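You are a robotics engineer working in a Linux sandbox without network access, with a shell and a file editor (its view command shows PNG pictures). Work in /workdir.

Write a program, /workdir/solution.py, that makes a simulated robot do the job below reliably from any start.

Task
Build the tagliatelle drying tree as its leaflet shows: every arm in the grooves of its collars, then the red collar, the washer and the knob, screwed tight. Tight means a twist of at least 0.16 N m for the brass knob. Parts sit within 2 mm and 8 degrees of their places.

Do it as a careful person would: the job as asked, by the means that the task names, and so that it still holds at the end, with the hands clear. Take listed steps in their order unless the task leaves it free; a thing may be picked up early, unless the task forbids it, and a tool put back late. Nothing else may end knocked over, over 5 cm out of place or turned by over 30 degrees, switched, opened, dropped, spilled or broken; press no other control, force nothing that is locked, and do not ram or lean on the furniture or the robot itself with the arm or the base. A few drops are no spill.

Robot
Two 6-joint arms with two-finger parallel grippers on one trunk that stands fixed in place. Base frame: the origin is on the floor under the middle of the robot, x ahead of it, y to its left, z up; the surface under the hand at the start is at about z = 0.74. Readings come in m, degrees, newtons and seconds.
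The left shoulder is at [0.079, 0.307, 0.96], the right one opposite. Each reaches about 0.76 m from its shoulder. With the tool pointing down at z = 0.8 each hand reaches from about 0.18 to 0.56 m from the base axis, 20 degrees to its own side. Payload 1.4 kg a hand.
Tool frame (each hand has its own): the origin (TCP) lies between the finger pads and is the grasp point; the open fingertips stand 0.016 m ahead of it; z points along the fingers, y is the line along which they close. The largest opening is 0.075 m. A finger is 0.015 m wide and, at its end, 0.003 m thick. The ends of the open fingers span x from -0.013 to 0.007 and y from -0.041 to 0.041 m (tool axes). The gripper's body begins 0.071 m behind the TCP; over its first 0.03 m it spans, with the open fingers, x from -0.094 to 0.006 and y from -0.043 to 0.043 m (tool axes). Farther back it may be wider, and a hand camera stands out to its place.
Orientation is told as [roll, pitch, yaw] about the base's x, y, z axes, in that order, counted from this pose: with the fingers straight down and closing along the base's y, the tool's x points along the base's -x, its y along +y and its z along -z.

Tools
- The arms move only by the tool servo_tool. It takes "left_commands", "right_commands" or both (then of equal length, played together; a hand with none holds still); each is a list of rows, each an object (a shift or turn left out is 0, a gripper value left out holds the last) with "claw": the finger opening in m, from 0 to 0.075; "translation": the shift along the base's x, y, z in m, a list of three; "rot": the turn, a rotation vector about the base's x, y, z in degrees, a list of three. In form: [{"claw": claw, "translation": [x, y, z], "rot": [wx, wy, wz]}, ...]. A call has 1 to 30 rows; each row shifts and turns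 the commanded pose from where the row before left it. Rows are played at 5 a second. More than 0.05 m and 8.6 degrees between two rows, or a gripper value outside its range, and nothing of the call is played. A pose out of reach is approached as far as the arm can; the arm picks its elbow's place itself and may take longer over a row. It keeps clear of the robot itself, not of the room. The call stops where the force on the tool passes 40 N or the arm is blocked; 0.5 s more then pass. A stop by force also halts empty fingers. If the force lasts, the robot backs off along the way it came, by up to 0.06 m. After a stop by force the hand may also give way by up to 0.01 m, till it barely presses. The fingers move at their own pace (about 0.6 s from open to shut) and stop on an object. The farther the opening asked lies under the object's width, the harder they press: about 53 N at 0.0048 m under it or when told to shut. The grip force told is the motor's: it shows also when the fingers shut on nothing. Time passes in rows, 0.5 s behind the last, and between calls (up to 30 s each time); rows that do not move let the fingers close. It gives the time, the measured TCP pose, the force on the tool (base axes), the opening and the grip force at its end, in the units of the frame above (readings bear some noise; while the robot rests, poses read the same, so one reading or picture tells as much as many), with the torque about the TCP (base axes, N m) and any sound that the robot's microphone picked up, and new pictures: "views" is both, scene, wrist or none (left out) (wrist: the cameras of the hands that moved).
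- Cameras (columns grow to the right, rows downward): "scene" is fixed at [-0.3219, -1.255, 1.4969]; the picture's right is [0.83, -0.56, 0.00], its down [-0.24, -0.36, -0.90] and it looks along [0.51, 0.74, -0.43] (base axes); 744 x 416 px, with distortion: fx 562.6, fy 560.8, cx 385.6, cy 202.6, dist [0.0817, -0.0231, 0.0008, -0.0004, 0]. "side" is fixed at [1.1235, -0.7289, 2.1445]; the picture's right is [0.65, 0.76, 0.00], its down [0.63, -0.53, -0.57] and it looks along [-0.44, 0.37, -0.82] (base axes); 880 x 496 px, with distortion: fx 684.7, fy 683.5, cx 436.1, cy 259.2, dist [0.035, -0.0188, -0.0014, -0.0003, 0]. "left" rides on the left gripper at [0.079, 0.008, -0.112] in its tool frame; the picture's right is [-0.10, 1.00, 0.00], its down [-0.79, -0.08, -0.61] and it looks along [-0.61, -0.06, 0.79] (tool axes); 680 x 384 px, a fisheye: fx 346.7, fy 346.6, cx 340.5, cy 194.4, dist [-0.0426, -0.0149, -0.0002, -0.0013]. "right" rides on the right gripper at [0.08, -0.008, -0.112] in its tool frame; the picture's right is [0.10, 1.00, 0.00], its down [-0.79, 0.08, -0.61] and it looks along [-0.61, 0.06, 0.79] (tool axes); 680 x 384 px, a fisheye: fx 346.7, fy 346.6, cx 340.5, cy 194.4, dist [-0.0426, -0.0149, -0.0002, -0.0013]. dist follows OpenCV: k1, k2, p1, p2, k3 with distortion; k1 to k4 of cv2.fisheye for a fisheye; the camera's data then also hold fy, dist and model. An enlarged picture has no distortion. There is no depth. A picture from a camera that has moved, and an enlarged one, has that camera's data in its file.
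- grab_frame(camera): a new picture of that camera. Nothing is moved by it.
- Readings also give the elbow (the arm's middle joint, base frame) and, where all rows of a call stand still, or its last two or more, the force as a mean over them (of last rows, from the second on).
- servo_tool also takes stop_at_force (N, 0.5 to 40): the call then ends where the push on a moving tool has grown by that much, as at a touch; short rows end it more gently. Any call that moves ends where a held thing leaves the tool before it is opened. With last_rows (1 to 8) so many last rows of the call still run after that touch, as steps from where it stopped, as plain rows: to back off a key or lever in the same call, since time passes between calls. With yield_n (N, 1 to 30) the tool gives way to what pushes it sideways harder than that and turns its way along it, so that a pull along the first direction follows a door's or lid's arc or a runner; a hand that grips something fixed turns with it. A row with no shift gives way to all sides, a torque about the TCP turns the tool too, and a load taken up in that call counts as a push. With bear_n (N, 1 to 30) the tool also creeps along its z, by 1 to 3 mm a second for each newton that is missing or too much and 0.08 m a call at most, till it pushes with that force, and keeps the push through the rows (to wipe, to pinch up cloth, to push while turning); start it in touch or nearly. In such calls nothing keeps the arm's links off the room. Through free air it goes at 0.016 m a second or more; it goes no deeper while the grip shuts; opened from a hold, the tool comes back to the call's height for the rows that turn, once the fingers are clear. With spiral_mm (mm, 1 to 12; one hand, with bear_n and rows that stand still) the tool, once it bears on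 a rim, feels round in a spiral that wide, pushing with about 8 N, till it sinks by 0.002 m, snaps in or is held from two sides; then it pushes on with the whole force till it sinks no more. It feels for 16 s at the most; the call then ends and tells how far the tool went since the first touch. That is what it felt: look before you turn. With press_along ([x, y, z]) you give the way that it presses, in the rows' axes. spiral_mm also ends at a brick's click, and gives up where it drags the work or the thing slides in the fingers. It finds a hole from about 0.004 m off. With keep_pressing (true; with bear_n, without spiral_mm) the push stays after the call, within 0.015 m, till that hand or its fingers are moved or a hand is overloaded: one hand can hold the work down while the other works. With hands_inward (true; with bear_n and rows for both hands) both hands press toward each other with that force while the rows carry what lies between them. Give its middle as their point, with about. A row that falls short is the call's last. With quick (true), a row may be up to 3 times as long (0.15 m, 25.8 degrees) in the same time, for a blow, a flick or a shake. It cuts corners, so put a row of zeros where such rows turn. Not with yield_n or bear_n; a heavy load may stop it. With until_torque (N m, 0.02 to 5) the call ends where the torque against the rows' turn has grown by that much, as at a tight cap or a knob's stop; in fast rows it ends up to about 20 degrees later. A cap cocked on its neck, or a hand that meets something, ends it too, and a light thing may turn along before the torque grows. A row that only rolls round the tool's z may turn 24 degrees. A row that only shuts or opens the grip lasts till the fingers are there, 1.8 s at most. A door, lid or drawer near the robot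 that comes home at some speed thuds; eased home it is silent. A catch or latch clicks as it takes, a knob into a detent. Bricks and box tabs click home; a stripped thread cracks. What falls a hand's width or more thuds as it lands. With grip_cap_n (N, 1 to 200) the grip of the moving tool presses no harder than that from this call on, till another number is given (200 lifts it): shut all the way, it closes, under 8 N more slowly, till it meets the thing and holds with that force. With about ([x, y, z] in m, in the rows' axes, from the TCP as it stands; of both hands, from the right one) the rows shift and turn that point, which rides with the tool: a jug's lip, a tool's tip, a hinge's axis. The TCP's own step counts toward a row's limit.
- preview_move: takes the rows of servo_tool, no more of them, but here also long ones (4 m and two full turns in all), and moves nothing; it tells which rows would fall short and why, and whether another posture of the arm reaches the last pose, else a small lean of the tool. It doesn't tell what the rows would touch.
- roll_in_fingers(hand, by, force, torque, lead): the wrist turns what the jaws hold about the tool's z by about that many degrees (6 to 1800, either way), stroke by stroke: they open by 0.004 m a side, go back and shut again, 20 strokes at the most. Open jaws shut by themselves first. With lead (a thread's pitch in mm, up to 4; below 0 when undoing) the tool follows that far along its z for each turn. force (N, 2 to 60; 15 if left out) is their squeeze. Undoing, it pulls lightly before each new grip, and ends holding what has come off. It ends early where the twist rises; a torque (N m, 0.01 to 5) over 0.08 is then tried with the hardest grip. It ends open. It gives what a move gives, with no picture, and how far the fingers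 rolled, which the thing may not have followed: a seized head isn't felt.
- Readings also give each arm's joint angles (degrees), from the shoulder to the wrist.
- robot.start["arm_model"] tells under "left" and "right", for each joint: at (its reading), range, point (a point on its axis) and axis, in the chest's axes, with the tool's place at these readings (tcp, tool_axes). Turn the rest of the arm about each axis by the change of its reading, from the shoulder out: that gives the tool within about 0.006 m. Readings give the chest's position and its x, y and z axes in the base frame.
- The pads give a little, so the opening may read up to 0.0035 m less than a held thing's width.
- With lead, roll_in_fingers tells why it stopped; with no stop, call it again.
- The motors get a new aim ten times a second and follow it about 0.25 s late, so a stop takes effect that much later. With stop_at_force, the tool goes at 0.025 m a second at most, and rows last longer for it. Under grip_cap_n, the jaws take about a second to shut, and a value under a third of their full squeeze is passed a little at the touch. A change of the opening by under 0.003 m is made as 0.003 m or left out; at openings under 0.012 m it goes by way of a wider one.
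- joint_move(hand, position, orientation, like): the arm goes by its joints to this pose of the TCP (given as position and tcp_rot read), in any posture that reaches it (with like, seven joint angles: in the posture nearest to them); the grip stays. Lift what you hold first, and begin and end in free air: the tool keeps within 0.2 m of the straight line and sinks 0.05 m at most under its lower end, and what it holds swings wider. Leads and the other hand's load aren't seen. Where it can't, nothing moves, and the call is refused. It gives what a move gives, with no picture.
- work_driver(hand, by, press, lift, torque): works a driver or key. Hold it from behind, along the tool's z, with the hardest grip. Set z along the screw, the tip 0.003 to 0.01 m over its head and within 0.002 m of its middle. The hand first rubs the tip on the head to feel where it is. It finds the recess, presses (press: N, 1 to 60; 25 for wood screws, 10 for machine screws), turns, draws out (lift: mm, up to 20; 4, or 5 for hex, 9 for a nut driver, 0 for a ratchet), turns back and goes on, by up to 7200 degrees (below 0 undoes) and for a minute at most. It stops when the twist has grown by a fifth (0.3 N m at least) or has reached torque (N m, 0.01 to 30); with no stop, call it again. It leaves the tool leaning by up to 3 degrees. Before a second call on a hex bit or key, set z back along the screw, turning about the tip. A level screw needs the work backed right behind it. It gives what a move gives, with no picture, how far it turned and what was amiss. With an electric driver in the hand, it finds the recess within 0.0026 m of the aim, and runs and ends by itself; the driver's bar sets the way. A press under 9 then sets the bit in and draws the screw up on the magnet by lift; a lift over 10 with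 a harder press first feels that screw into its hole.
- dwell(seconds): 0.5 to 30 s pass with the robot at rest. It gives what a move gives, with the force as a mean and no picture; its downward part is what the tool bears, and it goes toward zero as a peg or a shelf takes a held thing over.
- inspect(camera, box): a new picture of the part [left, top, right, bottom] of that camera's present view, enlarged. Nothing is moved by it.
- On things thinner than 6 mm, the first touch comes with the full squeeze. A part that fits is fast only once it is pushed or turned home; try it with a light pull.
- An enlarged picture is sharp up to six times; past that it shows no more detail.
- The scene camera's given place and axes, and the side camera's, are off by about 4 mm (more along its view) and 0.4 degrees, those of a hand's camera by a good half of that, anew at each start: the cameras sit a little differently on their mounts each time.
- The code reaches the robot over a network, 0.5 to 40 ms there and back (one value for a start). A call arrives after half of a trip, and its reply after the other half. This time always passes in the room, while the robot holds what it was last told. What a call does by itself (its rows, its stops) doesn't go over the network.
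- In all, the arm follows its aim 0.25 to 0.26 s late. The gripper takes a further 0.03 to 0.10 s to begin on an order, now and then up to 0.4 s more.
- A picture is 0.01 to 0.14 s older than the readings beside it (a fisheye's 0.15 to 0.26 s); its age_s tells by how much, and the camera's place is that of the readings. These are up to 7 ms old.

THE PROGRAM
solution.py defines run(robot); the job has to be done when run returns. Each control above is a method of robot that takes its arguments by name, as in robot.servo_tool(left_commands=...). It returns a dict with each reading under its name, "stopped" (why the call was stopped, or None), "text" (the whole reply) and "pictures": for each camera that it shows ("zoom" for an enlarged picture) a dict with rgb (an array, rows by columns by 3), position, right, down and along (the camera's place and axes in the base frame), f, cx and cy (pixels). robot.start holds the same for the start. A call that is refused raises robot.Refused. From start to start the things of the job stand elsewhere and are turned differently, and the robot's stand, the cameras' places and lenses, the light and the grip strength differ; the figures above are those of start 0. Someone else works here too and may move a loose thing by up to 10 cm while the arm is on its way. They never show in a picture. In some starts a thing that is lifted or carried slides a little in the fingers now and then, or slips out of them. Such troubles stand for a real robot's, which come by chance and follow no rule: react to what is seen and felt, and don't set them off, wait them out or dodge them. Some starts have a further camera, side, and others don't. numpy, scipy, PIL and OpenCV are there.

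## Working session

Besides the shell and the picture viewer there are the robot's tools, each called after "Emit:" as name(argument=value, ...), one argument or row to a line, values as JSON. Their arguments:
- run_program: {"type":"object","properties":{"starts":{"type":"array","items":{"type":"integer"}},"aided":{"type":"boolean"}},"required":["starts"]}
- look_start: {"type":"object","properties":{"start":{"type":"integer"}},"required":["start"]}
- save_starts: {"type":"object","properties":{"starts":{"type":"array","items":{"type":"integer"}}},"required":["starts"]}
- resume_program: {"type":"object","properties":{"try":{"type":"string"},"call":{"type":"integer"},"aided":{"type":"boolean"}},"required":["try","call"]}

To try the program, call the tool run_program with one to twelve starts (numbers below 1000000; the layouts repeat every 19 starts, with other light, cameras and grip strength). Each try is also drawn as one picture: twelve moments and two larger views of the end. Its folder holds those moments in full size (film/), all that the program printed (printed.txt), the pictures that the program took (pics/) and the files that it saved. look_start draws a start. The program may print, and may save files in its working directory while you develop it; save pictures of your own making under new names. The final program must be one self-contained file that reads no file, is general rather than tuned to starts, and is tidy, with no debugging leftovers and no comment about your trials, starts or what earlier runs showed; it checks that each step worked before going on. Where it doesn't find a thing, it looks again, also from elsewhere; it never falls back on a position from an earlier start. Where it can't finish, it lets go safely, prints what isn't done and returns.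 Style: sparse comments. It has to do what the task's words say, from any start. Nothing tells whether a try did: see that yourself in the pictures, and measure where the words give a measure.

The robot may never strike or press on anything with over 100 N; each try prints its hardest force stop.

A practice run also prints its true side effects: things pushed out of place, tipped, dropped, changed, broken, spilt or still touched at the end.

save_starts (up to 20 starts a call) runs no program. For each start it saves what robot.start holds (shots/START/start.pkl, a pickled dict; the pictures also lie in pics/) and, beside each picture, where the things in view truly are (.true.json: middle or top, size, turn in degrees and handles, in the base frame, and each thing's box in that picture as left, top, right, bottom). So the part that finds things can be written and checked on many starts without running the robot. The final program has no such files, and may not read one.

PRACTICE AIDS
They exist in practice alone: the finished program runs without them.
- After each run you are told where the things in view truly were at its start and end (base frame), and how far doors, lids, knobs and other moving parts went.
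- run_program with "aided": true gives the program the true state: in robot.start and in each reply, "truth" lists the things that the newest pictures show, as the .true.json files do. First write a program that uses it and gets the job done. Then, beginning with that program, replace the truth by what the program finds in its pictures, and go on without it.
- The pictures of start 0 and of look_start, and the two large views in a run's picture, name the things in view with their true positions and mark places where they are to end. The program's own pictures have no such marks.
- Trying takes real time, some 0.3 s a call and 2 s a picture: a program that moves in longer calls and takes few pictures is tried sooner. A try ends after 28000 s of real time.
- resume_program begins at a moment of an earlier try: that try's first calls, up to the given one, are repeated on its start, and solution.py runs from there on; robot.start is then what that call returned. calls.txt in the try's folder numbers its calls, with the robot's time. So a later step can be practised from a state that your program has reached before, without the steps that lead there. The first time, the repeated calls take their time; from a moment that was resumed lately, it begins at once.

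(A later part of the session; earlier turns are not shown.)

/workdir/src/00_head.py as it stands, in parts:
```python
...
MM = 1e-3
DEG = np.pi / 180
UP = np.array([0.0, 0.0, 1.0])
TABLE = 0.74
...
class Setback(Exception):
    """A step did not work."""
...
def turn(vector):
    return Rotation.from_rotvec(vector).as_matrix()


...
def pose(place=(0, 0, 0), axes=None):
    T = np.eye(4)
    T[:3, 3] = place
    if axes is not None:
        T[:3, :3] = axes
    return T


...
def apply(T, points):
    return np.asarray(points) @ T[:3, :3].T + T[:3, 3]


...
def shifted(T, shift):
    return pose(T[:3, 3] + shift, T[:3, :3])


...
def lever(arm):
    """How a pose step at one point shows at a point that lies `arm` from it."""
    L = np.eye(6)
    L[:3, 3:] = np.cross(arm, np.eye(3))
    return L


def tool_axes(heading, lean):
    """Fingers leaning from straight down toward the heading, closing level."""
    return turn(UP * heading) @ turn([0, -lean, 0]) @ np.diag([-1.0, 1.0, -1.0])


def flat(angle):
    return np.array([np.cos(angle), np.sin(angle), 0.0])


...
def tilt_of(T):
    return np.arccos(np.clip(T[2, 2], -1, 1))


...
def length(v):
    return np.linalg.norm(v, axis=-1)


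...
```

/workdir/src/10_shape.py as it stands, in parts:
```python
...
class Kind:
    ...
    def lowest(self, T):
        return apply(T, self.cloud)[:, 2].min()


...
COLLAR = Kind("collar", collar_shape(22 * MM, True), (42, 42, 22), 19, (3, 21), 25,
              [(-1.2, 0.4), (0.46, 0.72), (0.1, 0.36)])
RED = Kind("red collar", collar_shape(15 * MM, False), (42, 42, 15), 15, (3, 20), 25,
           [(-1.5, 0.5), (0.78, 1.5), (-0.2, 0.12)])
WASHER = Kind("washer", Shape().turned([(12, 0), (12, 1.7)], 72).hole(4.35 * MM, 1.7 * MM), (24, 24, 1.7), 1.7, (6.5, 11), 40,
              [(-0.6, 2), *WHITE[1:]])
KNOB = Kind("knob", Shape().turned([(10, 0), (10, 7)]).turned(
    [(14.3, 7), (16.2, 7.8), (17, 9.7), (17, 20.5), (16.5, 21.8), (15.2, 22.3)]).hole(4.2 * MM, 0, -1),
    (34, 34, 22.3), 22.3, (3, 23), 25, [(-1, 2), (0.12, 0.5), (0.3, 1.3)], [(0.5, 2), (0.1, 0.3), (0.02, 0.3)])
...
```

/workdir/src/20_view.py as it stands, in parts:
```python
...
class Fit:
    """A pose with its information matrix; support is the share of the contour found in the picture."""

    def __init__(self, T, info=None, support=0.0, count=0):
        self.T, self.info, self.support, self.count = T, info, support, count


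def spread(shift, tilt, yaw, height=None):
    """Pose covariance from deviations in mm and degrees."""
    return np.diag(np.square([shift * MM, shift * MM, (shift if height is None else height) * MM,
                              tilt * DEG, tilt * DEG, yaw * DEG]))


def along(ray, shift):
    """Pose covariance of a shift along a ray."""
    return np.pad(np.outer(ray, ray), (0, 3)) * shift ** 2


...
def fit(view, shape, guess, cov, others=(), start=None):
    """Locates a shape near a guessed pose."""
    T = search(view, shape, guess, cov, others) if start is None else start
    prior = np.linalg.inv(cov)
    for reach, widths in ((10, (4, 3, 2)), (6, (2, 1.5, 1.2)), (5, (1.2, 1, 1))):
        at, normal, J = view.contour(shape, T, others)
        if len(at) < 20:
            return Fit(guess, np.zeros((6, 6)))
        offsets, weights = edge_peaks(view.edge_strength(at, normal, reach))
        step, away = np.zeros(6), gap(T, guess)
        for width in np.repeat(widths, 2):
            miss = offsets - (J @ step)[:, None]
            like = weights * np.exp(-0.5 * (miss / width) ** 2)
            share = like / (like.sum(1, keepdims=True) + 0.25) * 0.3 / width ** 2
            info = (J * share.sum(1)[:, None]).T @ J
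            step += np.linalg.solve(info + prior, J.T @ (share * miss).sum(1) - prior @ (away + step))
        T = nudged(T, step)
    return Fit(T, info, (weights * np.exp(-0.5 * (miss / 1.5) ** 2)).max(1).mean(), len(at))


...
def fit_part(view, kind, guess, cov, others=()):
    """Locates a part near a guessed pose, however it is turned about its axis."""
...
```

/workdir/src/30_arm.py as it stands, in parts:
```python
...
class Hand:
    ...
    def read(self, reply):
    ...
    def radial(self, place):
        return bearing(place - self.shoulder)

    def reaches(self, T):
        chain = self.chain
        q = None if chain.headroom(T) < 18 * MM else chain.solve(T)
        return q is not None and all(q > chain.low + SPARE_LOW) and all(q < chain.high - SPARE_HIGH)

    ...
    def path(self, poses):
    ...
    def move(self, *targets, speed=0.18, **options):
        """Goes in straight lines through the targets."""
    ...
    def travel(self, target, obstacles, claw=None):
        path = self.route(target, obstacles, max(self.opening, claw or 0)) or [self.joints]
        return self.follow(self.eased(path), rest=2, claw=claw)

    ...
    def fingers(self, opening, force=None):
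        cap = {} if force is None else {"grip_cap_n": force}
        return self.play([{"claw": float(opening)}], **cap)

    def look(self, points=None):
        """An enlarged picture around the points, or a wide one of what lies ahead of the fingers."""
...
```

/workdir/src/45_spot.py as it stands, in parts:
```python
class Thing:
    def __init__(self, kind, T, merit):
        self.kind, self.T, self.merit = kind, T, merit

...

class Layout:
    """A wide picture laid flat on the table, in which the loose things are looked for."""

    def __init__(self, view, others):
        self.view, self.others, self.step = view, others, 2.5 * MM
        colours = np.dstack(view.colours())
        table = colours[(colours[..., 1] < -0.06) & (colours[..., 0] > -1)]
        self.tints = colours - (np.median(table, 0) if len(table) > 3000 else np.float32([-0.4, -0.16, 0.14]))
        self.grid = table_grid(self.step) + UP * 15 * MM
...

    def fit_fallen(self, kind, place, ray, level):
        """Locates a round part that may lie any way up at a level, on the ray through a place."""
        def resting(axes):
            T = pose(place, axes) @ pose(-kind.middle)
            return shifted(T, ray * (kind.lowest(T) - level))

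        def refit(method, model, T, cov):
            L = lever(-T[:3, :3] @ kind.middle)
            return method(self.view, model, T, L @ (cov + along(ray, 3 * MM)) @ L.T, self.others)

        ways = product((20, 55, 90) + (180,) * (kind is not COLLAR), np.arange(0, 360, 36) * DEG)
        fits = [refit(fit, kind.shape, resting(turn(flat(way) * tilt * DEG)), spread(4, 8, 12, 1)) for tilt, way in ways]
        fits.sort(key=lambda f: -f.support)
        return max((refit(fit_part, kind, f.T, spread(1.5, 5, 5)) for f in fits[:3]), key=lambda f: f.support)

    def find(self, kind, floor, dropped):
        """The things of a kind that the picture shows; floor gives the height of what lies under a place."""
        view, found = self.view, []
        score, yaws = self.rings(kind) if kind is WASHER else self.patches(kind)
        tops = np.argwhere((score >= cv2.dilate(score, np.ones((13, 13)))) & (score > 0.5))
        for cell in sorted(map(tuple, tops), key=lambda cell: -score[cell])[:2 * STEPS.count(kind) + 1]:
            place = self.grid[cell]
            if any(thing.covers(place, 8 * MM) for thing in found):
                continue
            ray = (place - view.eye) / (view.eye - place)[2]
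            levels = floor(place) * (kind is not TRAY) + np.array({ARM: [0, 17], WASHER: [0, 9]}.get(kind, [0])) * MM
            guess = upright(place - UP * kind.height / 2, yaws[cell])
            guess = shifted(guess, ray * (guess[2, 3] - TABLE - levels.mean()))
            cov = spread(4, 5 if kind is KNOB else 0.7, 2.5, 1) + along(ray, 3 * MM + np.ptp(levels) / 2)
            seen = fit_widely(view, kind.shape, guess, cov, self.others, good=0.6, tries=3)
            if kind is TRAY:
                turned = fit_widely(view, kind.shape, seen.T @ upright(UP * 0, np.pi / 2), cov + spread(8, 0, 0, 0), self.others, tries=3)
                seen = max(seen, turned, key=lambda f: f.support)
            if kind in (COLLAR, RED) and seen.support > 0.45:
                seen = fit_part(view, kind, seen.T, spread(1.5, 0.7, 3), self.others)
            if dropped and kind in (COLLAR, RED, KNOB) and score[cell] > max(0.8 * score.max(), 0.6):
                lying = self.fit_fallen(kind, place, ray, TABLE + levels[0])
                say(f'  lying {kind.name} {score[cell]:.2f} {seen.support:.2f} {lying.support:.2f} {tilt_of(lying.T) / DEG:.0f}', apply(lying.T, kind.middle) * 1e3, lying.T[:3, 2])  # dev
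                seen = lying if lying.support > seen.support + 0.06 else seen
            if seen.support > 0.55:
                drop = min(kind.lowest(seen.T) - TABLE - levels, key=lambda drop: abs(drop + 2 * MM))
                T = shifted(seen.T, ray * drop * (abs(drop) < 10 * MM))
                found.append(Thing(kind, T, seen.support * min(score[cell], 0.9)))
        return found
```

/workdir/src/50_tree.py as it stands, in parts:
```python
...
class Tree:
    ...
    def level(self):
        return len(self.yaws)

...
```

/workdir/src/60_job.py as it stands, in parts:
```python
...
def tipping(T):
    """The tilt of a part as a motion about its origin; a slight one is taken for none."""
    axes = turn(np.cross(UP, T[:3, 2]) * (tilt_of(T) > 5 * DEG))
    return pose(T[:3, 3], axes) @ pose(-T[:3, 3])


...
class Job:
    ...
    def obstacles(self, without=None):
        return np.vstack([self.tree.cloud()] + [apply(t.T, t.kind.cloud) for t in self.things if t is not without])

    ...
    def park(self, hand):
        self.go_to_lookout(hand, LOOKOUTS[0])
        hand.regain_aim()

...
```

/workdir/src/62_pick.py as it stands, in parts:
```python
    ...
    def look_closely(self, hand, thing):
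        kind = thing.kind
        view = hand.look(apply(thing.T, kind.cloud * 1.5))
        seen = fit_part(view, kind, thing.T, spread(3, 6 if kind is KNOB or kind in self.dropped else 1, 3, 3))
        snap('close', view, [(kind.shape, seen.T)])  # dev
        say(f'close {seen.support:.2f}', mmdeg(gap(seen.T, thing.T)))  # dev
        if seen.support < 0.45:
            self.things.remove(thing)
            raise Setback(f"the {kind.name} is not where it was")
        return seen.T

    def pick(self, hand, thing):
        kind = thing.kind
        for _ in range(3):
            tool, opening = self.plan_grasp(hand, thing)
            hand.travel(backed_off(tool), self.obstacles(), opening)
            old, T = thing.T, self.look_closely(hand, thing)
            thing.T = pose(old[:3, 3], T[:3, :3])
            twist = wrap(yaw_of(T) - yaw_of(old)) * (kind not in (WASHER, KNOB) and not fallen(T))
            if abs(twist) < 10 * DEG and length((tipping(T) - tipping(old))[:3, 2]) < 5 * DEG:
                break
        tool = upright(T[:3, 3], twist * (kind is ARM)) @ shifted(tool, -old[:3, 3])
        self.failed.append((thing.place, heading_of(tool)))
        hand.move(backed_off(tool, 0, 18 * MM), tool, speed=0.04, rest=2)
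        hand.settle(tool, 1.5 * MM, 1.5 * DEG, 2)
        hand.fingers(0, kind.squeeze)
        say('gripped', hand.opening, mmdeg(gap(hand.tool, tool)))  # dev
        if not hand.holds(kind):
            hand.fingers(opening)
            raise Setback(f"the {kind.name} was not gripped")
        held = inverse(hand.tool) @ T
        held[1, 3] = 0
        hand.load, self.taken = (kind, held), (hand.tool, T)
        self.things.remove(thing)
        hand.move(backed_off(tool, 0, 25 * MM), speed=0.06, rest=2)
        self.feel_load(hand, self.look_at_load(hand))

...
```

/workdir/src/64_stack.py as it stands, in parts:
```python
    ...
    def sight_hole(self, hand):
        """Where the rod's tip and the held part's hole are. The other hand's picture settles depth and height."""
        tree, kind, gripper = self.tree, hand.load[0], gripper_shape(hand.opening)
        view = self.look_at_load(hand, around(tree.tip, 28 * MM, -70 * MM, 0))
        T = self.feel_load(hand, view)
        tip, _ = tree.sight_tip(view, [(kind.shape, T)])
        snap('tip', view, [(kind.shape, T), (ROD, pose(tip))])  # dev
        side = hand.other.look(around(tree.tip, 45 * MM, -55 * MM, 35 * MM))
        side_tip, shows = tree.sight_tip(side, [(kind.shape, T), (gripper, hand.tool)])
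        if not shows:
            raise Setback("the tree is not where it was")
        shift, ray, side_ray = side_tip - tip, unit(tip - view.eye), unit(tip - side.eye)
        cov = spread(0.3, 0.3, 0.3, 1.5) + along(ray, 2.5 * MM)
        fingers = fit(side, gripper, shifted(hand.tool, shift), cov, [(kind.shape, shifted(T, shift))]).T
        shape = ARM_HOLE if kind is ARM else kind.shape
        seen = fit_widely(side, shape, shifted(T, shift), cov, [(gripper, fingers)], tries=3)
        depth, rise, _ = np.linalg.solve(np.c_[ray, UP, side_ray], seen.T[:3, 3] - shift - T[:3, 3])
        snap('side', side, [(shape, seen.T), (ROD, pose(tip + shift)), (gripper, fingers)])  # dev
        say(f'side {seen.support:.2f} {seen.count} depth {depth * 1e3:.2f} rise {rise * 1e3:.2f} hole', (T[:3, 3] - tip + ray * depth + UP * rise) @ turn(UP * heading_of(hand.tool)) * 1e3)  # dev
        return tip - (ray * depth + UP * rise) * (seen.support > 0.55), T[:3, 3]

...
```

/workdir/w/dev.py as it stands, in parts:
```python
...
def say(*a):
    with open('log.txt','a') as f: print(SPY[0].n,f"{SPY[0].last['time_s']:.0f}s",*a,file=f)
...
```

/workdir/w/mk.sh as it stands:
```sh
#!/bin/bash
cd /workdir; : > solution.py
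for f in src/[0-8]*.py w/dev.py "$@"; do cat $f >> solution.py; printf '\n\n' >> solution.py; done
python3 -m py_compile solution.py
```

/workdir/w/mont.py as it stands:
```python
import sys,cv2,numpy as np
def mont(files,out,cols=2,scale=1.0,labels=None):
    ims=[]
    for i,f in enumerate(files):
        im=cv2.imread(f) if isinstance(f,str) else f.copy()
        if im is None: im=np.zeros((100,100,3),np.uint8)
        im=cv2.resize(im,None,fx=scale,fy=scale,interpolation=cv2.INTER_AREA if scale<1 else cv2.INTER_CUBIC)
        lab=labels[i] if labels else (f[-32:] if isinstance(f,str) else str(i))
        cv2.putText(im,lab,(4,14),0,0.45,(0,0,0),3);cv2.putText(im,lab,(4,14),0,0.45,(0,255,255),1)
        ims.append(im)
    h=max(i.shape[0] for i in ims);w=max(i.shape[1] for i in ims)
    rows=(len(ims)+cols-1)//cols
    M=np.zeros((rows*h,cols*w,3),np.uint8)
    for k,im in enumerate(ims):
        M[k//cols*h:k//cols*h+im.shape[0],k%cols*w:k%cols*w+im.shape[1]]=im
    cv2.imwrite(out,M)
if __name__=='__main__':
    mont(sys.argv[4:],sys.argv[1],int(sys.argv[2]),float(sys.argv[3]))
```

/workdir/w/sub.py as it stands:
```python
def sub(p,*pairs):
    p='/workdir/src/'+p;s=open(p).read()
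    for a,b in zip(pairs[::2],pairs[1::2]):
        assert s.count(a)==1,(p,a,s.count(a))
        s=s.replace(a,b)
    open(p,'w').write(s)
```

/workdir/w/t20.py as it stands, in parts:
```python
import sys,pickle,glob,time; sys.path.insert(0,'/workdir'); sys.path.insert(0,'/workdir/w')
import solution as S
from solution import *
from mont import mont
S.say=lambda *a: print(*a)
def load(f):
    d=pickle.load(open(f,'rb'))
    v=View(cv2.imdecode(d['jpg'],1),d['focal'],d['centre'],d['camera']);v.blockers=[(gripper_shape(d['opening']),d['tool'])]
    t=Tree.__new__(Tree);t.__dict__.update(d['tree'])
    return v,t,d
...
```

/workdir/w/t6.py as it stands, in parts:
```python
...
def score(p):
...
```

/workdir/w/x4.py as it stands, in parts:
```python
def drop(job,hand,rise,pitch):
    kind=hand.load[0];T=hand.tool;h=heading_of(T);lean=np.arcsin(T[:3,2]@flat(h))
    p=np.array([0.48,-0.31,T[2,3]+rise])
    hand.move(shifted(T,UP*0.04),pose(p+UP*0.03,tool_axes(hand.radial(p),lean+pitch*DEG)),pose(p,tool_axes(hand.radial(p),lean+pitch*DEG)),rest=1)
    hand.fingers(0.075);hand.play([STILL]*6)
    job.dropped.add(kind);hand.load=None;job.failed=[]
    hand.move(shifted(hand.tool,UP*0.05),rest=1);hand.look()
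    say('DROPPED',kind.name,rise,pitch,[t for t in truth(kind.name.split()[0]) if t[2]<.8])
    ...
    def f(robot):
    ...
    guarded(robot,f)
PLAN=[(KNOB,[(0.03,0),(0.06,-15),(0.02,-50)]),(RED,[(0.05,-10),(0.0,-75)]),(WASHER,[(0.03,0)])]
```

Emit:
resume_program(
  try="runs/035_start29",
  call=422,
  aided=true,
)

```text
start 29: the program ran to its end; ended at 938 s after 46 calls; force stops 0; side effects: none; picture: runs/037_start29/film.png
truly, at the start (base frame, m): marble tree foot middle [0.48, -0.012, 0.876], turned -96.0 degrees; drying arm middle [0.469, 0.373, 0.761], turned -1.0 degrees; drying arm middle [0.468, 0.325, 0.761], turned -1.0 degrees; drying arm middle [0.467, 0.277, 0.761], turned -1.0 degrees; drying arm middle [0.466, 0.229, 0.761], turned -1.0 degrees; drying arm middle [0.465, 0.181, 0.761], turned -1.0 degrees; drying arm middle [0.464, 0.133, 0.761], turned -1.0 degrees; grooved collar middle [0.618, -0.327, 0.751], turned -9.0 degrees; grooved collar middle [0.526, -0.366, 0.756], turned -42.0 degrees; grooved collar middle [0.459, -0.228, 0.756], turned -112.0 degrees; grooved collar middle [0.457, -0.295, 0.756], turned -17.0 degrees; grooved collar middle [0.454, -0.363, 0.756], turned -62.0 degrees; red top collar middle [0.535, -0.214, 0.752], turned 45.0 degrees; wide washer middle [0.385, -0.293, 0.755], turned -92.0 degrees; brass knob middle [0.388, -0.234, 0.756], turned 97.0 degrees; drying arm tray middle [0.467, 0.253, 0.748], turned -91.0 degrees
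truly, at the end (base frame, m): marble tree foot middle [0.48, -0.012, 0.876], turned -96.0 degrees; drying arm middle [0.469, 0.373, 0.761], turned -1.0 degrees; drying arm middle [0.48, -0.011, 0.957], turned 24.0 degrees; drying arm middle [0.481, -0.012, 0.933], turned -6.0 degrees; drying arm middle [0.481, -0.012, 0.909], turned -36.0 degrees; drying arm middle [0.481, -0.012, 0.886], turned -66.0 degrees; drying arm middle [0.48, -0.012, 0.862], turned -95.0 degrees; grooved collar middle [0.481, -0.012, 0.898], turned -51.0 degrees; grooved collar middle [0.48, -0.012, 0.945], turned 9.0 degrees; grooved collar middle [0.457, -0.225, 0.766], turned -112.0 degrees; grooved collar middle [0.48, -0.012, 0.874], turned 99.0 degrees; grooved collar middle [0.481, -0.012, 0.921], turned -20.0 degrees; red top collar middle [0.536, -0.213, 0.752], turned 46.0 degrees; wide washer middle [0.396, -0.311, 0.746], turned -127.0 degrees; brass knob middle [0.453, -0.304, 0.756], turned -19.0 degrees; collar tray middle [0.459, -0.295, 0.748], turned -92.0 degrees
le "solution.py", line 2143, in guarded
    try: f(robot)
         ~^^^^^^^
  File "solution.py", line 2170, in f
    drop(job,hand,rise,pitch);hand=refetch(job,kind)
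    ~~~~^^^^^^^^^^^^^^^^^^^^^
  File "solution.py", line 2154, in drop
    hand.move(shifted(hand.tool,UP*0.05),rest=1);hand.look()
    ~~~~~~~~~^^^^^^^^^^^^^^^^^^^^^^^^^^^^^^^^^^^
  File "solution.py", line 684, in move
    path = self.path(poses)
  File "solution.py", line 669, in path
    raise Setback(f"the {self.side} hand cannot reach {T[:3, 3].round(3)}")
<run_path>.Setback: the right hand cannot reach [ 0.48 -0.31  0.85]
```

```bash
cd /workdir; cut -c1-200 runs/037_start29/log.txt | head -40; grep -n "" runs/037_start29/calls.txt | tail -5
```

```text
425 844s survey t0.62 r0.75 w0.60 k0.84
425 844s grasp [ 0.    0.   42.   56.   12.33]
427 851s close 0.82 [-1.82 -0.33 -0.58 -0.87  5.37 -0.55]
430 856s gripped 0.0333 [ 0.29 -0.35  0.19 -0.07 -0.05  0.07]
432 858s load 0.86 [ 0.17  0.   -0.68  0.07 -0.18  0.25] tilt 1.3 open 0.0333
432 858s FETCHED knob [('brass', [0.383, -0.235, 0.778], 0.767, 96.0, 1)]
437 864s DROPPED knob 0.03 0 [('brass', [0.424, -0.3, 0.756], 0.745, 84.0, 180)]
439 868s   lying knob 0.87 0.92 0.93 22 [ 426.77 -304.93  751.63] [-0.34 -0.15  0.93]
439 868s survey t0.75 r0.77 w0.53 w0.38 k0.80
441 876s   lying knob 0.84 0.94 0.94 2 [ 427.18 -304.3   751.81] [-0.04  0.01  1.  ]
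441 876s survey t0.64 r0.69 r0.36 w0.46 k0.79
441 876s grasp [ 0.    0.   42.   56.   19.37]
443 885s close 0.55 [ 0.88  0.32 -5.75 -0.14  2.23  2.85]
446 891s gripped 0.0333 [ 1.63  0.48  0.25 -0.09 -0.14  0.11]
448 892s load 0.53 [-0.26 -0.15 -0.86 -0.09 -0.33 -0.4 ] tilt 2.3 open 0.0333
448 892s FETCHED knob [('brass', [0.418, -0.301, 0.776], 0.764, 84.0, 178)]
453 900s DROPPED knob 0.06 -15 [('brass', [0.365, -0.36, 0.756], 0.745, -31.0, 180)]
455 903s   lying knob 0.88 0.88 0.89 7 [ 366.27 -364.14  753.08] [-0.13 -0.01  0.99]
455 903s survey t0.75 r0.77 w0.37 k0.77
457 911s   lying knob 0.84 0.94 0.94 3 [ 367.11 -365.09  751.5 ] [-0.04  0.02  1.  ]
457 911s survey t0.67 r0.69 r0.35 r0.36 k0.78
457 911s grasp [ 0.    0.   42.   56.    8.48]
459 922s close 0.66 [ 1.77  0.42 -5.58  0.97  3.97  0.11]
463 929s gripped 0.0328 [-2.32 -0.66 -1.22  0.07  0.22 -0.12]
465 931s load 0.50 [ 1.04 -0.07 -0.56  0.25 -0.27 -0.61] tilt 1.0 open 0.0328
465 931s FETCHED knob [('brass', [0.366, -0.361, 0.782], 0.77, -30.0, 179)]
468 938s Traceback (most recent call last):
  File "solution.py", line 2143, in guarded
    try: f(robot)
         ~^^^^^^^
  File "solution.py", line 2170, in f
    drop(job,hand,rise,pitch);hand=refetch(job,kind)
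    ~~~~^^^^^^^^^^^^^^^^^^^^^
  File "solution.py", line 2154, in drop
    hand.move(shifted(hand.tool,UP*0.05),rest=1);hand.look()
    ~~~~~~~~~^^^^^^^^^^^^^^^^^^^^^^^^^^^^^^^^^^^
  File "solution.py", line 684, in move
    path = self.path(poses)
  File "solution.py", line 669, in path
    raise Setback(f"the {self.side} hand cannot reach {T[:3, 3].round(3)}")
464:464 930.8 s servo_tool
465:465 930.9 s inspect
466:466 935.1 s servo_tool
467:467 936.6 s servo_tool
468:468 938.3 s servo_tool
```

```bash
cd /workdir; d=runs/037_start29/dbg; python3 w/mont.py w/m.png 3 0.7 $d/0439*.jpg $d/0441*.jpg $d/0443*.jpg $d/0448*.jpg $d/0457*.jpg $d/0427*.jpg; python3 - <<'E'
import pickle
for n,a,k,r in pickle.load(open('/workdir/runs/037_start29/log.pkl','rb')):
    w=[(t['centre'],t['tilt']) for t in r.get('truth') or [] if 'washer' in t['name']]
    if w: print(n,w)
E
```

```text
423 [([0.385, -0.293, 0.755], 0)]
424 [([0.385, -0.293, 0.755], 0)]
425 [([0.385, -0.293, 0.755], 0)]
426 [([0.385, -0.293, 0.755], 0)]
427 [([0.385, -0.293, 0.755], 0)]
428 [([0.385, -0.293, 0.755], 0)]
429 [([0.385, -0.293, 0.755], 0)]
430 [([0.385, -0.293, 0.755], 0)]
431 [([0.385, -0.293, 0.755], 0)]
432 [([0.385, -0.293, 0.755], 0)]
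433 [([0.385, -0.293, 0.755], 0)]
434 [([0.385, -0.293, 0.755], 0)]
435 [([0.385, -0.293, 0.755], 0)]
436 [([0.385, -0.293, 0.755], 0)]
437 [([0.385, -0.293, 0.755], 0)]
438 [([0.385, -0.293, 0.755], 0)]
439 [([0.385, -0.293, 0.755], 0)]
440 [([0.385, -0.293, 0.755], 0)]
441 [([0.385, -0.293, 0.755], 0)]
442 [([0.385, -0.293, 0.755], 0)]
443 [([0.385, -0.293, 0.755], 0)]
444 [([0.385, -0.293, 0.755], 0)]
445 [([0.385, -0.293, 0.755], 0)]
446 [([0.385, -0.293, 0.755], 0)]
447 [([0.385, -0.293, 0.755], 0)]
448 [([0.385, -0.293, 0.755], 0)]
449 [([0.385, -0.293, 0.755], 0)]
450 [([0.391, -0.304, 0.752], 30)]
451 [([0.391, -0.305, 0.752], 32)]
452 [([0.391, -0.305, 0.752], 32)]
453 [([0.391, -0.305, 0.752], 32)]
454 [([0.391, -0.305, 0.752], 32)]
455 [([0.391, -0.305, 0.752], 32)]
456 [([0.391, -0.305, 0.752], 32)]
457 [([0.391, -0.305, 0.752], 32)]
458 [([0.391, -0.305, 0.752], 32)]
459 [([0.391, -0.305, 0.752], 32)]
460 [([0.392, -0.305, 0.752], 32)]
461 [([0.392, -0.305, 0.752], 32)]
462 [([0.392, -0.305, 0.752], 32)]
463 [([0.392, -0.305, 0.752], 32)]
464 [([0.392, -0.305, 0.752], 32)]
465 [([0.392, -0.305, 0.752], 32)]
466 [([0.392, -0.305, 0.752], 32)]
467 [([0.396, -0.311, 0.746], 0)]
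468 [([0.396, -0.311, 0.746], 0)]
```

View /workdir/w/m.png

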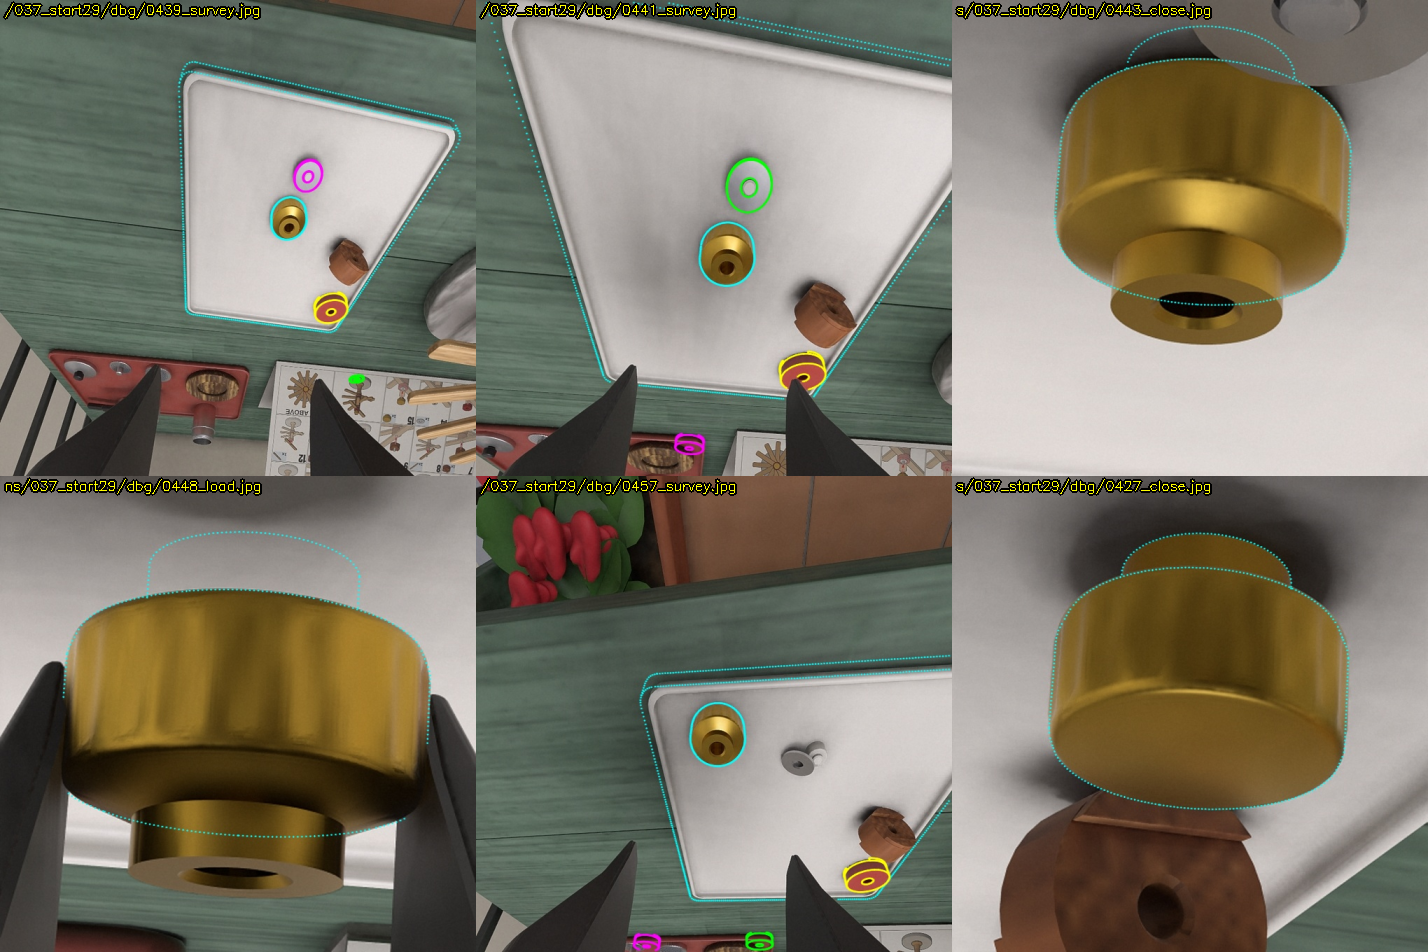

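```bash
cd /workdir; python3 - <<'E'
import sys; sys.path.insert(0,'w')
from sub import sub
sub('20_view.py',
'''    def __init__(self, T, info=None, support=0.0, count=0):
        self.T, self.info, self.support, self.count = T, info, support, count
''','''    def __init__(self, T, info=None, support=0.0, span=0.0):
        self.T, self.info, self.support = T, info, support
        self.evidence = (support - 0.45) * span
''',
'''    return Fit(T, info, (weights * np.exp(-0.5 * (miss / 1.5) ** 2)).max(1).mean(), len(at))
''','''    span = len(at) * np.median(length(np.diff(at, axis=0)))
    return Fit(T, info, (weights * np.exp(-0.5 * (miss / 1.5) ** 2)).max(1).mean(), span)
''')
sub('64_stack.py',' {seen.count} depth',' depth')
sub('45_spot.py',
'''        fits.sort(key=lambda f: -f.support)
        return max((refit(fit_part, kind, f.T, spread(1.5, 5, 5)) for f in fits[:3]), key=lambda f: f.support)
''','''        fits.sort(key=lambda f: -f.evidence)
        return max((refit(fit_part, kind, f.T, spread(1.5, 5, 5)) for f in fits[:3]), key=lambda f: f.evidence)
''',
'''{seen.support:.2f} {lying.support:.2f} {tilt''','''{seen.support:.2f} {lying.support:.2f} ev {seen.evidence:.0f} {lying.evidence:.0f} {tilt''',
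'''lying if lying.support > seen.support + 0.06 else seen''','''lying if lying.evidence > 1.15 * seen.evidence else seen''')
E
w/mk.sh w/x4.py; v=runs/037_start29/views; python3 w/t20.py knob $v/0425_survey.pkl $v/0439_survey.pkl $v/0441_survey.pkl $v/0455_survey.pkl $v/0457_survey.pkl runs/035_start29/views/04{24,26,30,43}_survey.pkl | sed 's/np.float64//g'; python3 w/t20.py red $v/0425_survey.pkl $v/0439_survey.pkl $v/0441_survey.pkl $v/0455_survey.pkl $v/0457_survey.pkl | sed 's/np.float64//g' | grep -v runs;  python3 w/t20.py collar $v/0425_survey.pkl $v/0439_survey.pkl $v/0441_survey.pkl $v/0455_survey.pkl $v/0457_survey.pkl | sed 's/np.float64//g' | grep -v runs
```

```text
runs/037_start29/views/0425_survey.pkl [([0.388, -0.234, 0.756], 0)]
  lying knob 1.00 0.94 0.94 ev 129 130 5 [ 391.11 -236.75  757.46] [-0.09 -0.    1.  ]
    1.9s [((0.84), 5, array([ 390., -237.,  760.]))]
runs/037_start29/views/0439_survey.pkl [([0.424, -0.3, 0.756], 180)]
  lying knob 0.87 0.92 0.83 ev 82 138 179 [ 428.25 -304.56  751.33] [ 0.01 -0.01 -1.  ]
    1.8s [((0.72), 179, array([ 427., -305.,  753.])), ((0.33), 7, array([743.,  18., 760.]))]
runs/037_start29/views/0441_survey.pkl [([0.424, -0.3, 0.756], 180)]
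  lying knob 0.84 0.94 0.76 ev 128 165 179 [ 427.3  -304.26  753.88] [ 0.01 -0.01 -1.  ]
    1.8s [((0.63), 179, array([ 428., -304.,  753.]))]
runs/037_start29/views/0455_survey.pkl [([0.365, -0.36, 0.756], 180)]
  lying knob 0.88 0.88 0.84 ev 102 192 179 [ 367.1  -364.21  753.15] [ 0.01 -0.01 -1.  ]
    1.8s [((0.73), 179, array([ 367., -364.,  753.]))]
runs/037_start29/views/0457_survey.pkl [([0.365, -0.36, 0.756], 180)]
  lying knob 0.84 0.94 0.75 ev 126 160 179 [ 367.12 -365.05  753.74] [ 0.01 -0.01 -1.  ]
    1.9s [((0.63), 179, array([ 367., -365.,  754.]))]
runs/035_start29/views/0424_survey.pkl [([0.388, -0.234, 0.756], 0)]
  lying knob 1.00 0.93 0.89 ev 98 99 54 [ 389.28 -238.7   761.82] [ 0.06 -0.8   0.59]
    1.9s [((0.83), 3, array([ 390., -239.,  759.]))]
runs/035_start29/views/0426_survey.pkl [([0.388, -0.234, 0.756], 0)]
  lying knob 0.99 0.92 0.90 ev 69 74 56 [ 389.19 -238.17  761.7 ] [ 0.19 -0.81  0.56]
    1.7s [((0.83), 5, array([ 390., -238.,  760.]))]
runs/035_start29/views/0430_survey.pkl [([0.388, -0.234, 0.756], 0)]
  lying knob 1.00 0.91 0.85 ev 106 108 51 [ 388.74 -237.42  763.46] [-0.57  0.53  0.63]
  lying knob 0.81 0.56 0.57 ev 7 9 29 [807.86 616.56 762.96] [-0.05  0.48  0.88]
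    4.7s [((0.82), 4, array([ 390., -237.,  760.])), ((0.46), 29, array([809., 619., 762.]))]
runs/035_start29/views/0443_survey.pkl [([0.388, -0.234, 0.756], 0)]
  lying knob 0.88 0.90 0.92 ev 50 52 2 [ 396.12 -248.26  747.15] [0.03 0.02 1.  ]
    1.7s [((0.79), 1, array([ 391., -232.,  759.]))]
  lying red collar 0.96 0.83 0.84 ev 141 141 1 [ 539.98 -216.71  750.7 ] [-0.01  0.01  1.  ]
    2.5s [((0.75), 1, array([ 537., -217.,  753.]))]
  lying red collar 0.97 0.85 0.86 ev 127 129 1 [ 539.57 -217.9   749.28] [-0.01  0.    1.  ]
    2.4s [((0.77), 1, array([ 536., -219.,  753.]))]
  lying red collar 0.88 0.77 0.78 ev 121 125 0 [ 538.82 -217.46  751.52] [-0.01 -0.    1.  ]
  lying red collar 0.80 0.52 0.69 ev 9 35 75 [ 812.34 -637.55  765.56] [-0.75  0.6   0.26]
    5.0s [((0.68), 0, array([ 537., -218.,  753.])), ((0.55), 75, array([ 808., -635.,  767.])), ((0.37), 1, array([ 717., -329.,  753.]))]
  lying red collar 0.97 0.86 0.86 ev 132 133 1 [ 540.18 -217.77  749.26] [-0.02  0.    1.  ]
    2.2s [((0.78), 1, array([ 537., -219.,  753.]))]
  lying red collar 0.95 0.76 0.77 ev 121 122 1 [ 540.54 -218.59  750.07] [-0.01  0.    1.  ]
    2.9s [((0.69), 1, array([ 537., -220.,  753.])), ((0.36), 1, array([ 713., -519.,  753.])), ((0.37), 1, array([ 713., -332.,  753.]))]
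  lying collar 0.82 0.40 0.67 ev -32 174 90 [ 459.44 -227.97  764.67] [-0.92  0.38 -0.01]
    4.1s [((0.55), 90, array([ 458., -228.,  766.]))]
  lying collar 0.95 0.40 0.63 ev -30 111 39 [ 452.15 -231.29  769.61] [-0.57 -0.26  0.78]
    4.8s [((0.57), 39, array([ 455., -229.,  765.]))]
  lying collar 0.90 0.36 0.67 ev -81 189 90 [ 458.25 -228.68  765.49] [ 0.92 -0.38  0.01]
    3.8s [((0.61), 90, array([ 458., -229.,  766.]))]
  lying collar 0.96 0.41 0.63 ev -28 115 37 [ 453.01 -231.09  768.55] [-0.55 -0.26  0.79]
    4.9s [((0.57), 37, array([ 456., -230.,  765.]))]
  lying collar 0.81 0.36 0.68 ev -62 175 91 [ 458.56 -230.19  764.92] [-0.92  0.38 -0.01]
    4.1s [((0.55), 91, array([ 457., -231.,  766.]))]
```

```bash
cd /workdir; python3 - <<'E'
import sys; sys.path.insert(0,'w')
from sub import sub
s=open('src/45_spot.py').read()
a=s.index('    def fit_fallen');b=s.index('    def find(')
s=s[:a]+s[b:]
s=s.replace('''class Layout:''','''def fit_fallen(view, kind, place, level, seen, others=()):
    """The fit seen, or a clearly better one of a part that shows at a place and lies any way up at a level."""
    ray = (place - view.eye) / (view.eye - place)[2]

    def resting(axes):
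        T = pose(place, axes) @ pose(-kind.middle)
        return shifted(T, ray * (kind.lowest(T) - level))

    def refit(method, model, T, cov):
        L = lever(-T[:3, :3] @ kind.middle)
        return method(view, model, T, L @ (cov + along(ray, 3 * MM)) @ L.T, others)

    fits = []
    for tilt in {COLLAR: (20, 55, 90), RED: (20, 55, 90, 180), KNOB: (52, 90, 180)}.get(kind, ()):
        guesses = [resting(turn(flat(way) * tilt * DEG)) for way in np.arange(0, 360, 30) * DEG]
        rough = sorted((refit(fit, kind.shape, T, spread(4, 8, 12, 1)) for T in guesses), key=lambda f: -f.evidence)
        fits += [refit(fit_part, kind, f.T, spread(1.5, 5, 5)) for f in rough[:2]]
    best = max(fits, key=lambda f: f.evidence, default=seen)
    say(f'  lying {kind.name} {seen.support:.2f} {best.support:.2f} ev {seen.evidence:.0f} {best.evidence:.0f} tilt {tilt_of(seen.T) / DEG:.0f} {tilt_of(best.T) / DEG:.0f}', apply(best.T, kind.middle) * 1e3, best.T[:3, 2])  # dev
    return best if best.evidence > 1.15 * seen.evidence else seen


class Layout:''')
a=s.index('            if dropped and kind');b=s.index('            if seen.support > 0.55:')
s=s[:a]+'''            if dropped and score[cell] > max(0.8 * score.max(), 0.6):
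                seen = fit_fallen(view, kind, place, TABLE + levels[0], seen, self.others)
'''+s[b:]
open('src/45_spot.py','w').write(s)
sub('62_pick.py',
'''        seen = fit_part(view, kind, thing.T, spread(3, 6 if kind is KNOB or kind in self.dropped else 1, 3, 3))
''','''        seen = fit_part(view, kind, thing.T, spread(3, 6 if kind is KNOB or kind in self.dropped else 1, 3, 3))
        if kind in self.dropped:
            seen = fit_fallen(view, kind, apply(thing.T, kind.middle), kind.lowest(thing.T), seen)
''',
'''            thing.T = pose(old[:3, 3], T[:3, :3])
''','''            tipped = length((tipping(T) - tipping(old))[:3, 2])
            thing.T = T if tipped > 15 * DEG else pose(old[:3, 3], T[:3, :3])
''',
'''length((tipping(T) - tipping(old))[:3, 2]) < 5 * DEG:
                break
''','''tipped < 5 * DEG:
                break
        if tipped > 15 * DEG:
            raise Setback(f"how the {kind.name} lies could not be made out")
''')
s=open('w/x4.py').read()
s=s.replace("hand.move(shifted(hand.tool,UP*0.05),rest=1);hand.look()","job.park(hand);hand.look()")
s=s.replace("p=np.array([0.48,-0.31,","p=np.array([0.5,-0.33,")
s=s.replace("PLAN=[(KNOB,[(0.03,0),(0.06,-15),(0.02,-50)]),(RED,[(0.05,-10),(0.0,-75)]),(WASHER,[(0.03,0)])]","PLAN=[(KNOB,[(0.03,0),(0.0,-30),(0.02,-60)]),(RED,[(0.05,-10),(0.0,-70)]),(WASHER,[(0.03,0)])]")
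open('w/x4.py','w').write(s)
E
w/mk.sh w/x4.py; v=runs/037_start29/views;  python3 w/t20.py collar $v/0439_survey.pkl $v/0455_survey.pkl | sed 's/np.float64//g' | grep -v runs
```

```text
  lying collar 0.40 0.64 ev -30 119 tilt 1 37 [ 451.11 -231.81  770.55] [-0.55 -0.26  0.79]
    6.8s [((0.58), 37, array([ 455., -229.,  765.]))]
  lying collar 0.41 0.63 ev -28 116 tilt 1 38 [ 452.77 -231.18  768.87] [-0.55 -0.26  0.79]
    7.0s [((0.57), 38, array([ 456., -230.,  765.]))]
```

Emit:
resume_program(
  try="runs/035_start29",
  call=422,
  aided=true,
)

```text
start 29: the program ran to its end; ended at 939 s after 41 calls; force stops 0; side effects: tree knob is still touched; picture: runs/038_start29/film.png
truly, at the start (base frame, m): marble tree foot middle [0.48, -0.012, 0.876], turned -96.0 degrees; drying arm middle [0.469, 0.373, 0.761], turned -1.0 degrees; drying arm middle [0.468, 0.325, 0.761], turned -1.0 degrees; drying arm middle [0.467, 0.277, 0.761], turned -1.0 degrees; drying arm middle [0.466, 0.229, 0.761], turned -1.0 degrees; drying arm middle [0.465, 0.181, 0.761], turned -1.0 degrees; drying arm middle [0.464, 0.133, 0.761], turned -1.0 degrees; grooved collar middle [0.618, -0.327, 0.751], turned -9.0 degrees; grooved collar middle [0.526, -0.366, 0.756], turned -42.0 degrees; grooved collar middle [0.459, -0.228, 0.756], turned -112.0 degrees; grooved collar middle [0.457, -0.295, 0.756], turned -17.0 degrees; grooved collar middle [0.454, -0.363, 0.756], turned -62.0 degrees; red top collar middle [0.535, -0.214, 0.752], turned 45.0 degrees; wide washer middle [0.385, -0.293, 0.755], turned -92.0 degrees; brass knob middle [0.388, -0.234, 0.756], turned 97.0 degrees; drying arm tray middle [0.467, 0.253, 0.748], turned -91.0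 degrees
truly, at the end (base frame, m): marble tree foot middle [0.48, -0.012, 0.876], turned -96.0 degrees; drying arm middle [0.469, 0.373, 0.761], turned -1.0 degrees; drying arm middle [0.48, -0.011, 0.957], turned 24.0 degrees; drying arm middle [0.481, -0.012, 0.933], turned -6.0 degrees; drying arm middle [0.481, -0.012, 0.909], turned -36.0 degrees; drying arm middle [0.481, -0.012, 0.886], turned -66.0 degrees; drying arm middle [0.48, -0.012, 0.862], turned -95.0 degrees; grooved collar middle [0.481, -0.012, 0.898], turned -51.0 degrees; grooved collar middle [0.48, -0.012, 0.945], turned 9.0 degrees; grooved collar middle [0.455, -0.225, 0.766], turned -112.0 degrees; grooved collar middle [0.48, -0.012, 0.874], turned 99.0 degrees; grooved collar middle [0.481, -0.012, 0.921], turned -20.0 degrees; red top collar middle [0.535, -0.214, 0.752], turned 45.0 degrees; wide washer middle [0.385, -0.293, 0.755], turned -92.0 degrees; brass knob middle [0.477, -0.325, 0.776], turned 51.0 degrees; collar tray middle [0.457, -0.296, 0.748], turned -92.0 degrees
^^^^^^^^^^^^
  File "solution.py", line 2163, in drop
    hand.move(shifted(T,UP*0.04),pose(p+UP*0.03,tool_axes(hand.radial(p),lean+pitch*DEG)),pose(p,tool_axes(hand.radial(p),lean+pitch*DEG)),rest=1)
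    ~~~~~~~~~^^^^^^^^^^^^^^^^^^^^^^^^^^^^^^^^^^^^^^^^^^^^^^^^^^^^^^^^^^^^^^^^^^^^^^^^^^^^^^^^^^^^^^^^^^^^^^^^^^^^^^^^^^^^^^^^^^^^^^^^^^^^^^^^^^^^^
  File "solution.py", line 686, in move
    path = self.path(poses)
  File "solution.py", line 671, in path
    raise Setback(f"the {self.side} hand cannot reach {T[:3, 3].round(3)}")
<run_path>.Setback: the right hand cannot reach [ 0.5  -0.33  0.84]
```

```bash
cd /workdir; cut -c1-170 runs/038_start29/log.txt | grep -v survey | head -120
```

```text
425 844s grasp [ 0.   -0.   47.   56.   11.51]
427 853s close 0.82 [-2.38 -0.62 -1.16 -1.5   5.4   2.32]
427 853s grasp [ 0.    0.   42.   56.   12.38]
429 859s close 0.81 [-1.94 -1.03 -1.14 -0.01 -0.03  1.01]
431 863s gripped 0.0336 [-0.62  0.01 -0.56  0.11 -0.18 -0.07]
433 865s load 0.89 [ 0.45 -0.08 -0.27 -0.01 -0.22  0.49] tilt 1.7 open 0.0336
433 865s FETCHED knob [('brass', [0.384, -0.235, 0.779], 0.767, 97.0, 1)]
438 874s DROPPED knob 0.03 0 [('brass', [0.496, -0.326, 0.756], 0.745, 82.0, 0)]
439 874s   lying knob 0.97 0.94 ev 70 72 tilt 1 59 [ 501.51 -330.73  755.93] [-0.5  -0.7   0.51]
441 883s   lying knob 0.94 0.85 ev 128 107 tilt 3 51 [ 498.29 -330.46  760.55] [-0.46 -0.63  0.63]
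441 883s grasp [ 0.    0.   42.   56.   31.11]
443 891s   lying knob 0.82 0.45 ev 606 5 tilt 0 179 [ 496.5  -330.85  762.12] [-0.02 -0.   -1.  ]
443 891s close 0.82 [-1.96 -0.16  0.4  -0.77  3.54 -1.79]
445 898s gripped 0.0333 [ 0.11 -0.44  0.2  -0.26 -0.17 -0.09]
447 900s load 0.83 [ 0.11 -0.04 -0.42 -0.08 -0.17  0.68] tilt 1.4 open 0.0333
447 900s FETCHED knob [('brass', [0.491, -0.326, 0.774], 0.762, 82.0, 1)]
452 910s DROPPED knob 0.0 -30 [('brass', [0.484, -0.326, 0.756], 0.745, 51.0, 0)]
453 910s   lying knob 0.97 0.94 ev 74 76 tilt 1 58 [ 488.4  -330.3   757.24] [-0.47 -0.71  0.53]
455 919s   lying knob 0.92 0.92 ev 126 126 tilt 3 2 [ 486.54 -330.43  758.68] [-0.04  0.01  1.  ]
455 919s grasp [ 0.    0.   42.   56.   27.62]
457 928s   lying knob 0.85 0.46 ev 644 20 tilt 0 179 [ 485.   -330.33  761.55] [-0.01 -0.01 -1.  ]
457 928s close 0.85 [-1.45  0.28  0.1   0.72  3.17  0.14]
461 938s gripped 0.0333 [ 0.77 -0.94  0.56 -0.12 -0.32 -0.21]
463 939s load 0.86 [-0.76 -0.03 -0.09  0.11 -0.06 -1.75] tilt 1.4 open 0.0333
463 939s FETCHED knob [('brass', [0.477, -0.325, 0.776], 0.764, 51.0, 1)]
463 939s Traceback (most recent call last):
  File "solution.py", line 2155, in guarded
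    try: f(robot)
         ~^^^^^^^
  File "solution.py", line 2182, in f
    drop(job,hand,rise,pitch);hand=refetch(job,kind)
    ~~~~^^^^^^^^^^^^^^^^^^^^^
  File "solution.py", line 2163, in drop
    hand.move(shifted(T,UP*0.04),pose(p+UP*0.03,tool_axes(hand.radial(p),lean+pitch*DEG)),pose(p,tool_axes(hand.radial(p),lean+pitch*DEG)),rest=1)
    ~~~~~~~~~^^^^^^^^^^^^^^^^^^^^^^^^^^^^^^^^^^^^^^^^^^^^^^^^^^^^^^^^^^^^^^^^^^^^^^^^^^^^^^^^^^^^^^^^^^^^^^^^^^^^^^^^^^^^^^^^^^^^^^^^^^^^^^^^^^^^^
  File "solution.py", line 686, in move
    path = self.path(poses)
  File "solution.py", line 671, in path
    raise Setback(f"the {self.side} hand cannot reach {T[:3, 3].round(3)}")
<run_path>.Setback: the right hand cannot reach [ 0.5  -0.33  0.84]
```

```bash
cd /workdir; python3 - <<'E'
s=open('w/x4.py').read()
a=s.index("    p=np.array");b=s.index("    hand.fingers(0.075)")
s=s[:a]+'''    P=next(P for x in (0.5,0.47,0.44) for sw in (0,30,60) for P in [pose([x,-0.355,0.775+rise],tool_axes(hand.radial(np.array([x,-.355,0]))+sw*DEG,lean+pitch*DEG))] if hand.reaches(P) and hand.reaches(shifted(P,UP*.03)))
    hand.travel(P,job.obstacles())
'''+s[b:]
s=s[:s.index("PLAN=[")]+"PLAN=[(KNOB,[(0.012,-55),(0.03,-75)]),(RED,[(0.05,-20),(0.006,-78)]),(WASHER,[(0.03,0)])]\n"
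open('w/x4.py','w').write(s)
E
w/mk.sh w/x4.py
```

```text
(no output)
```

Emit:
resume_program(
  try="runs/035_start29",
  call=422,
  aided=true,
)

```text
start 29: the program ran to its end; ended at 908 s after 26 calls; force stops 0; side effects: tree knob is still touched; picture: runs/039_start29/film.png
truly, at the start (base frame, m): marble tree foot middle [0.48, -0.012, 0.876], turned -96.0 degrees; drying arm middle [0.469, 0.373, 0.761], turned -1.0 degrees; drying arm middle [0.468, 0.325, 0.761], turned -1.0 degrees; drying arm middle [0.467, 0.277, 0.761], turned -1.0 degrees; drying arm middle [0.466, 0.229, 0.761], turned -1.0 degrees; drying arm middle [0.465, 0.181, 0.761], turned -1.0 degrees; drying arm middle [0.464, 0.133, 0.761], turned -1.0 degrees; grooved collar middle [0.618, -0.327, 0.751], turned -9.0 degrees; grooved collar middle [0.526, -0.366, 0.756], turned -42.0 degrees; grooved collar middle [0.459, -0.228, 0.756], turned -112.0 degrees; grooved collar middle [0.457, -0.295, 0.756], turned -17.0 degrees; grooved collar middle [0.454, -0.363, 0.756], turned -62.0 degrees; red top collar middle [0.535, -0.214, 0.752], turned 45.0 degrees; wide washer middle [0.385, -0.293, 0.755], turned -92.0 degrees; brass knob middle [0.388, -0.234, 0.756], turned 97.0 degrees; drying arm tray middle [0.467, 0.253, 0.748], turned -91.0 degrees
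truly, at the end (base frame, m): marble tree foot middle [0.48, -0.012, 0.876], turned -96.0 degrees; drying arm middle [0.469, 0.373, 0.761], turned -1.0 degrees; drying arm middle [0.48, -0.011, 0.957], turned 24.0 degrees; drying arm middle [0.481, -0.012, 0.933], turned -6.0 degrees; drying arm middle [0.481, -0.012, 0.909], turned -36.0 degrees; drying arm middle [0.481, -0.012, 0.886], turned -66.0 degrees; drying arm middle [0.48, -0.012, 0.862], turned -95.0 degrees; grooved collar middle [0.481, -0.012, 0.898], turned -51.0 degrees; grooved collar middle [0.48, -0.012, 0.945], turned 9.0 degrees; grooved collar middle [0.455, -0.225, 0.766], turned -112.0 degrees; grooved collar middle [0.48, -0.012, 0.874], turned 99.0 degrees; grooved collar middle [0.481, -0.012, 0.921], turned -20.0 degrees; red top collar middle [0.535, -0.213, 0.752], turned 45.0 degrees; wide washer middle [0.385, -0.293, 0.755], turned -92.0 degrees; brass knob middle [0.483, -0.369, 0.776], turned 71.0 degrees; collar tray middle [0.457, -0.295, 0.748], turned -92.0 degrees
Traceback (most recent call last):
  File "solution.py", line 2155, in guarded
    try: f(robot)
         ~^^^^^^^
  File "solution.py", line 2182, in f
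    drop(job,hand,rise,pitch);hand=refetch(job,kind)
    ~~~~^^^^^^^^^^^^^^^^^^^^^
  File "solution.py", line 2162, in drop
    P=next(P for x in (0.5,0.47,0.44) for sw in (0,30,60) for P in [pose([x,-0.355,0.775+rise],tool_axes(hand.radial(np.array([x,-.355,0]))+sw*DEG,lean+pitch*DEG))] if hand.reaches(P) and hand.reaches(shifted(P,UP*.03)))
StopIteration
```

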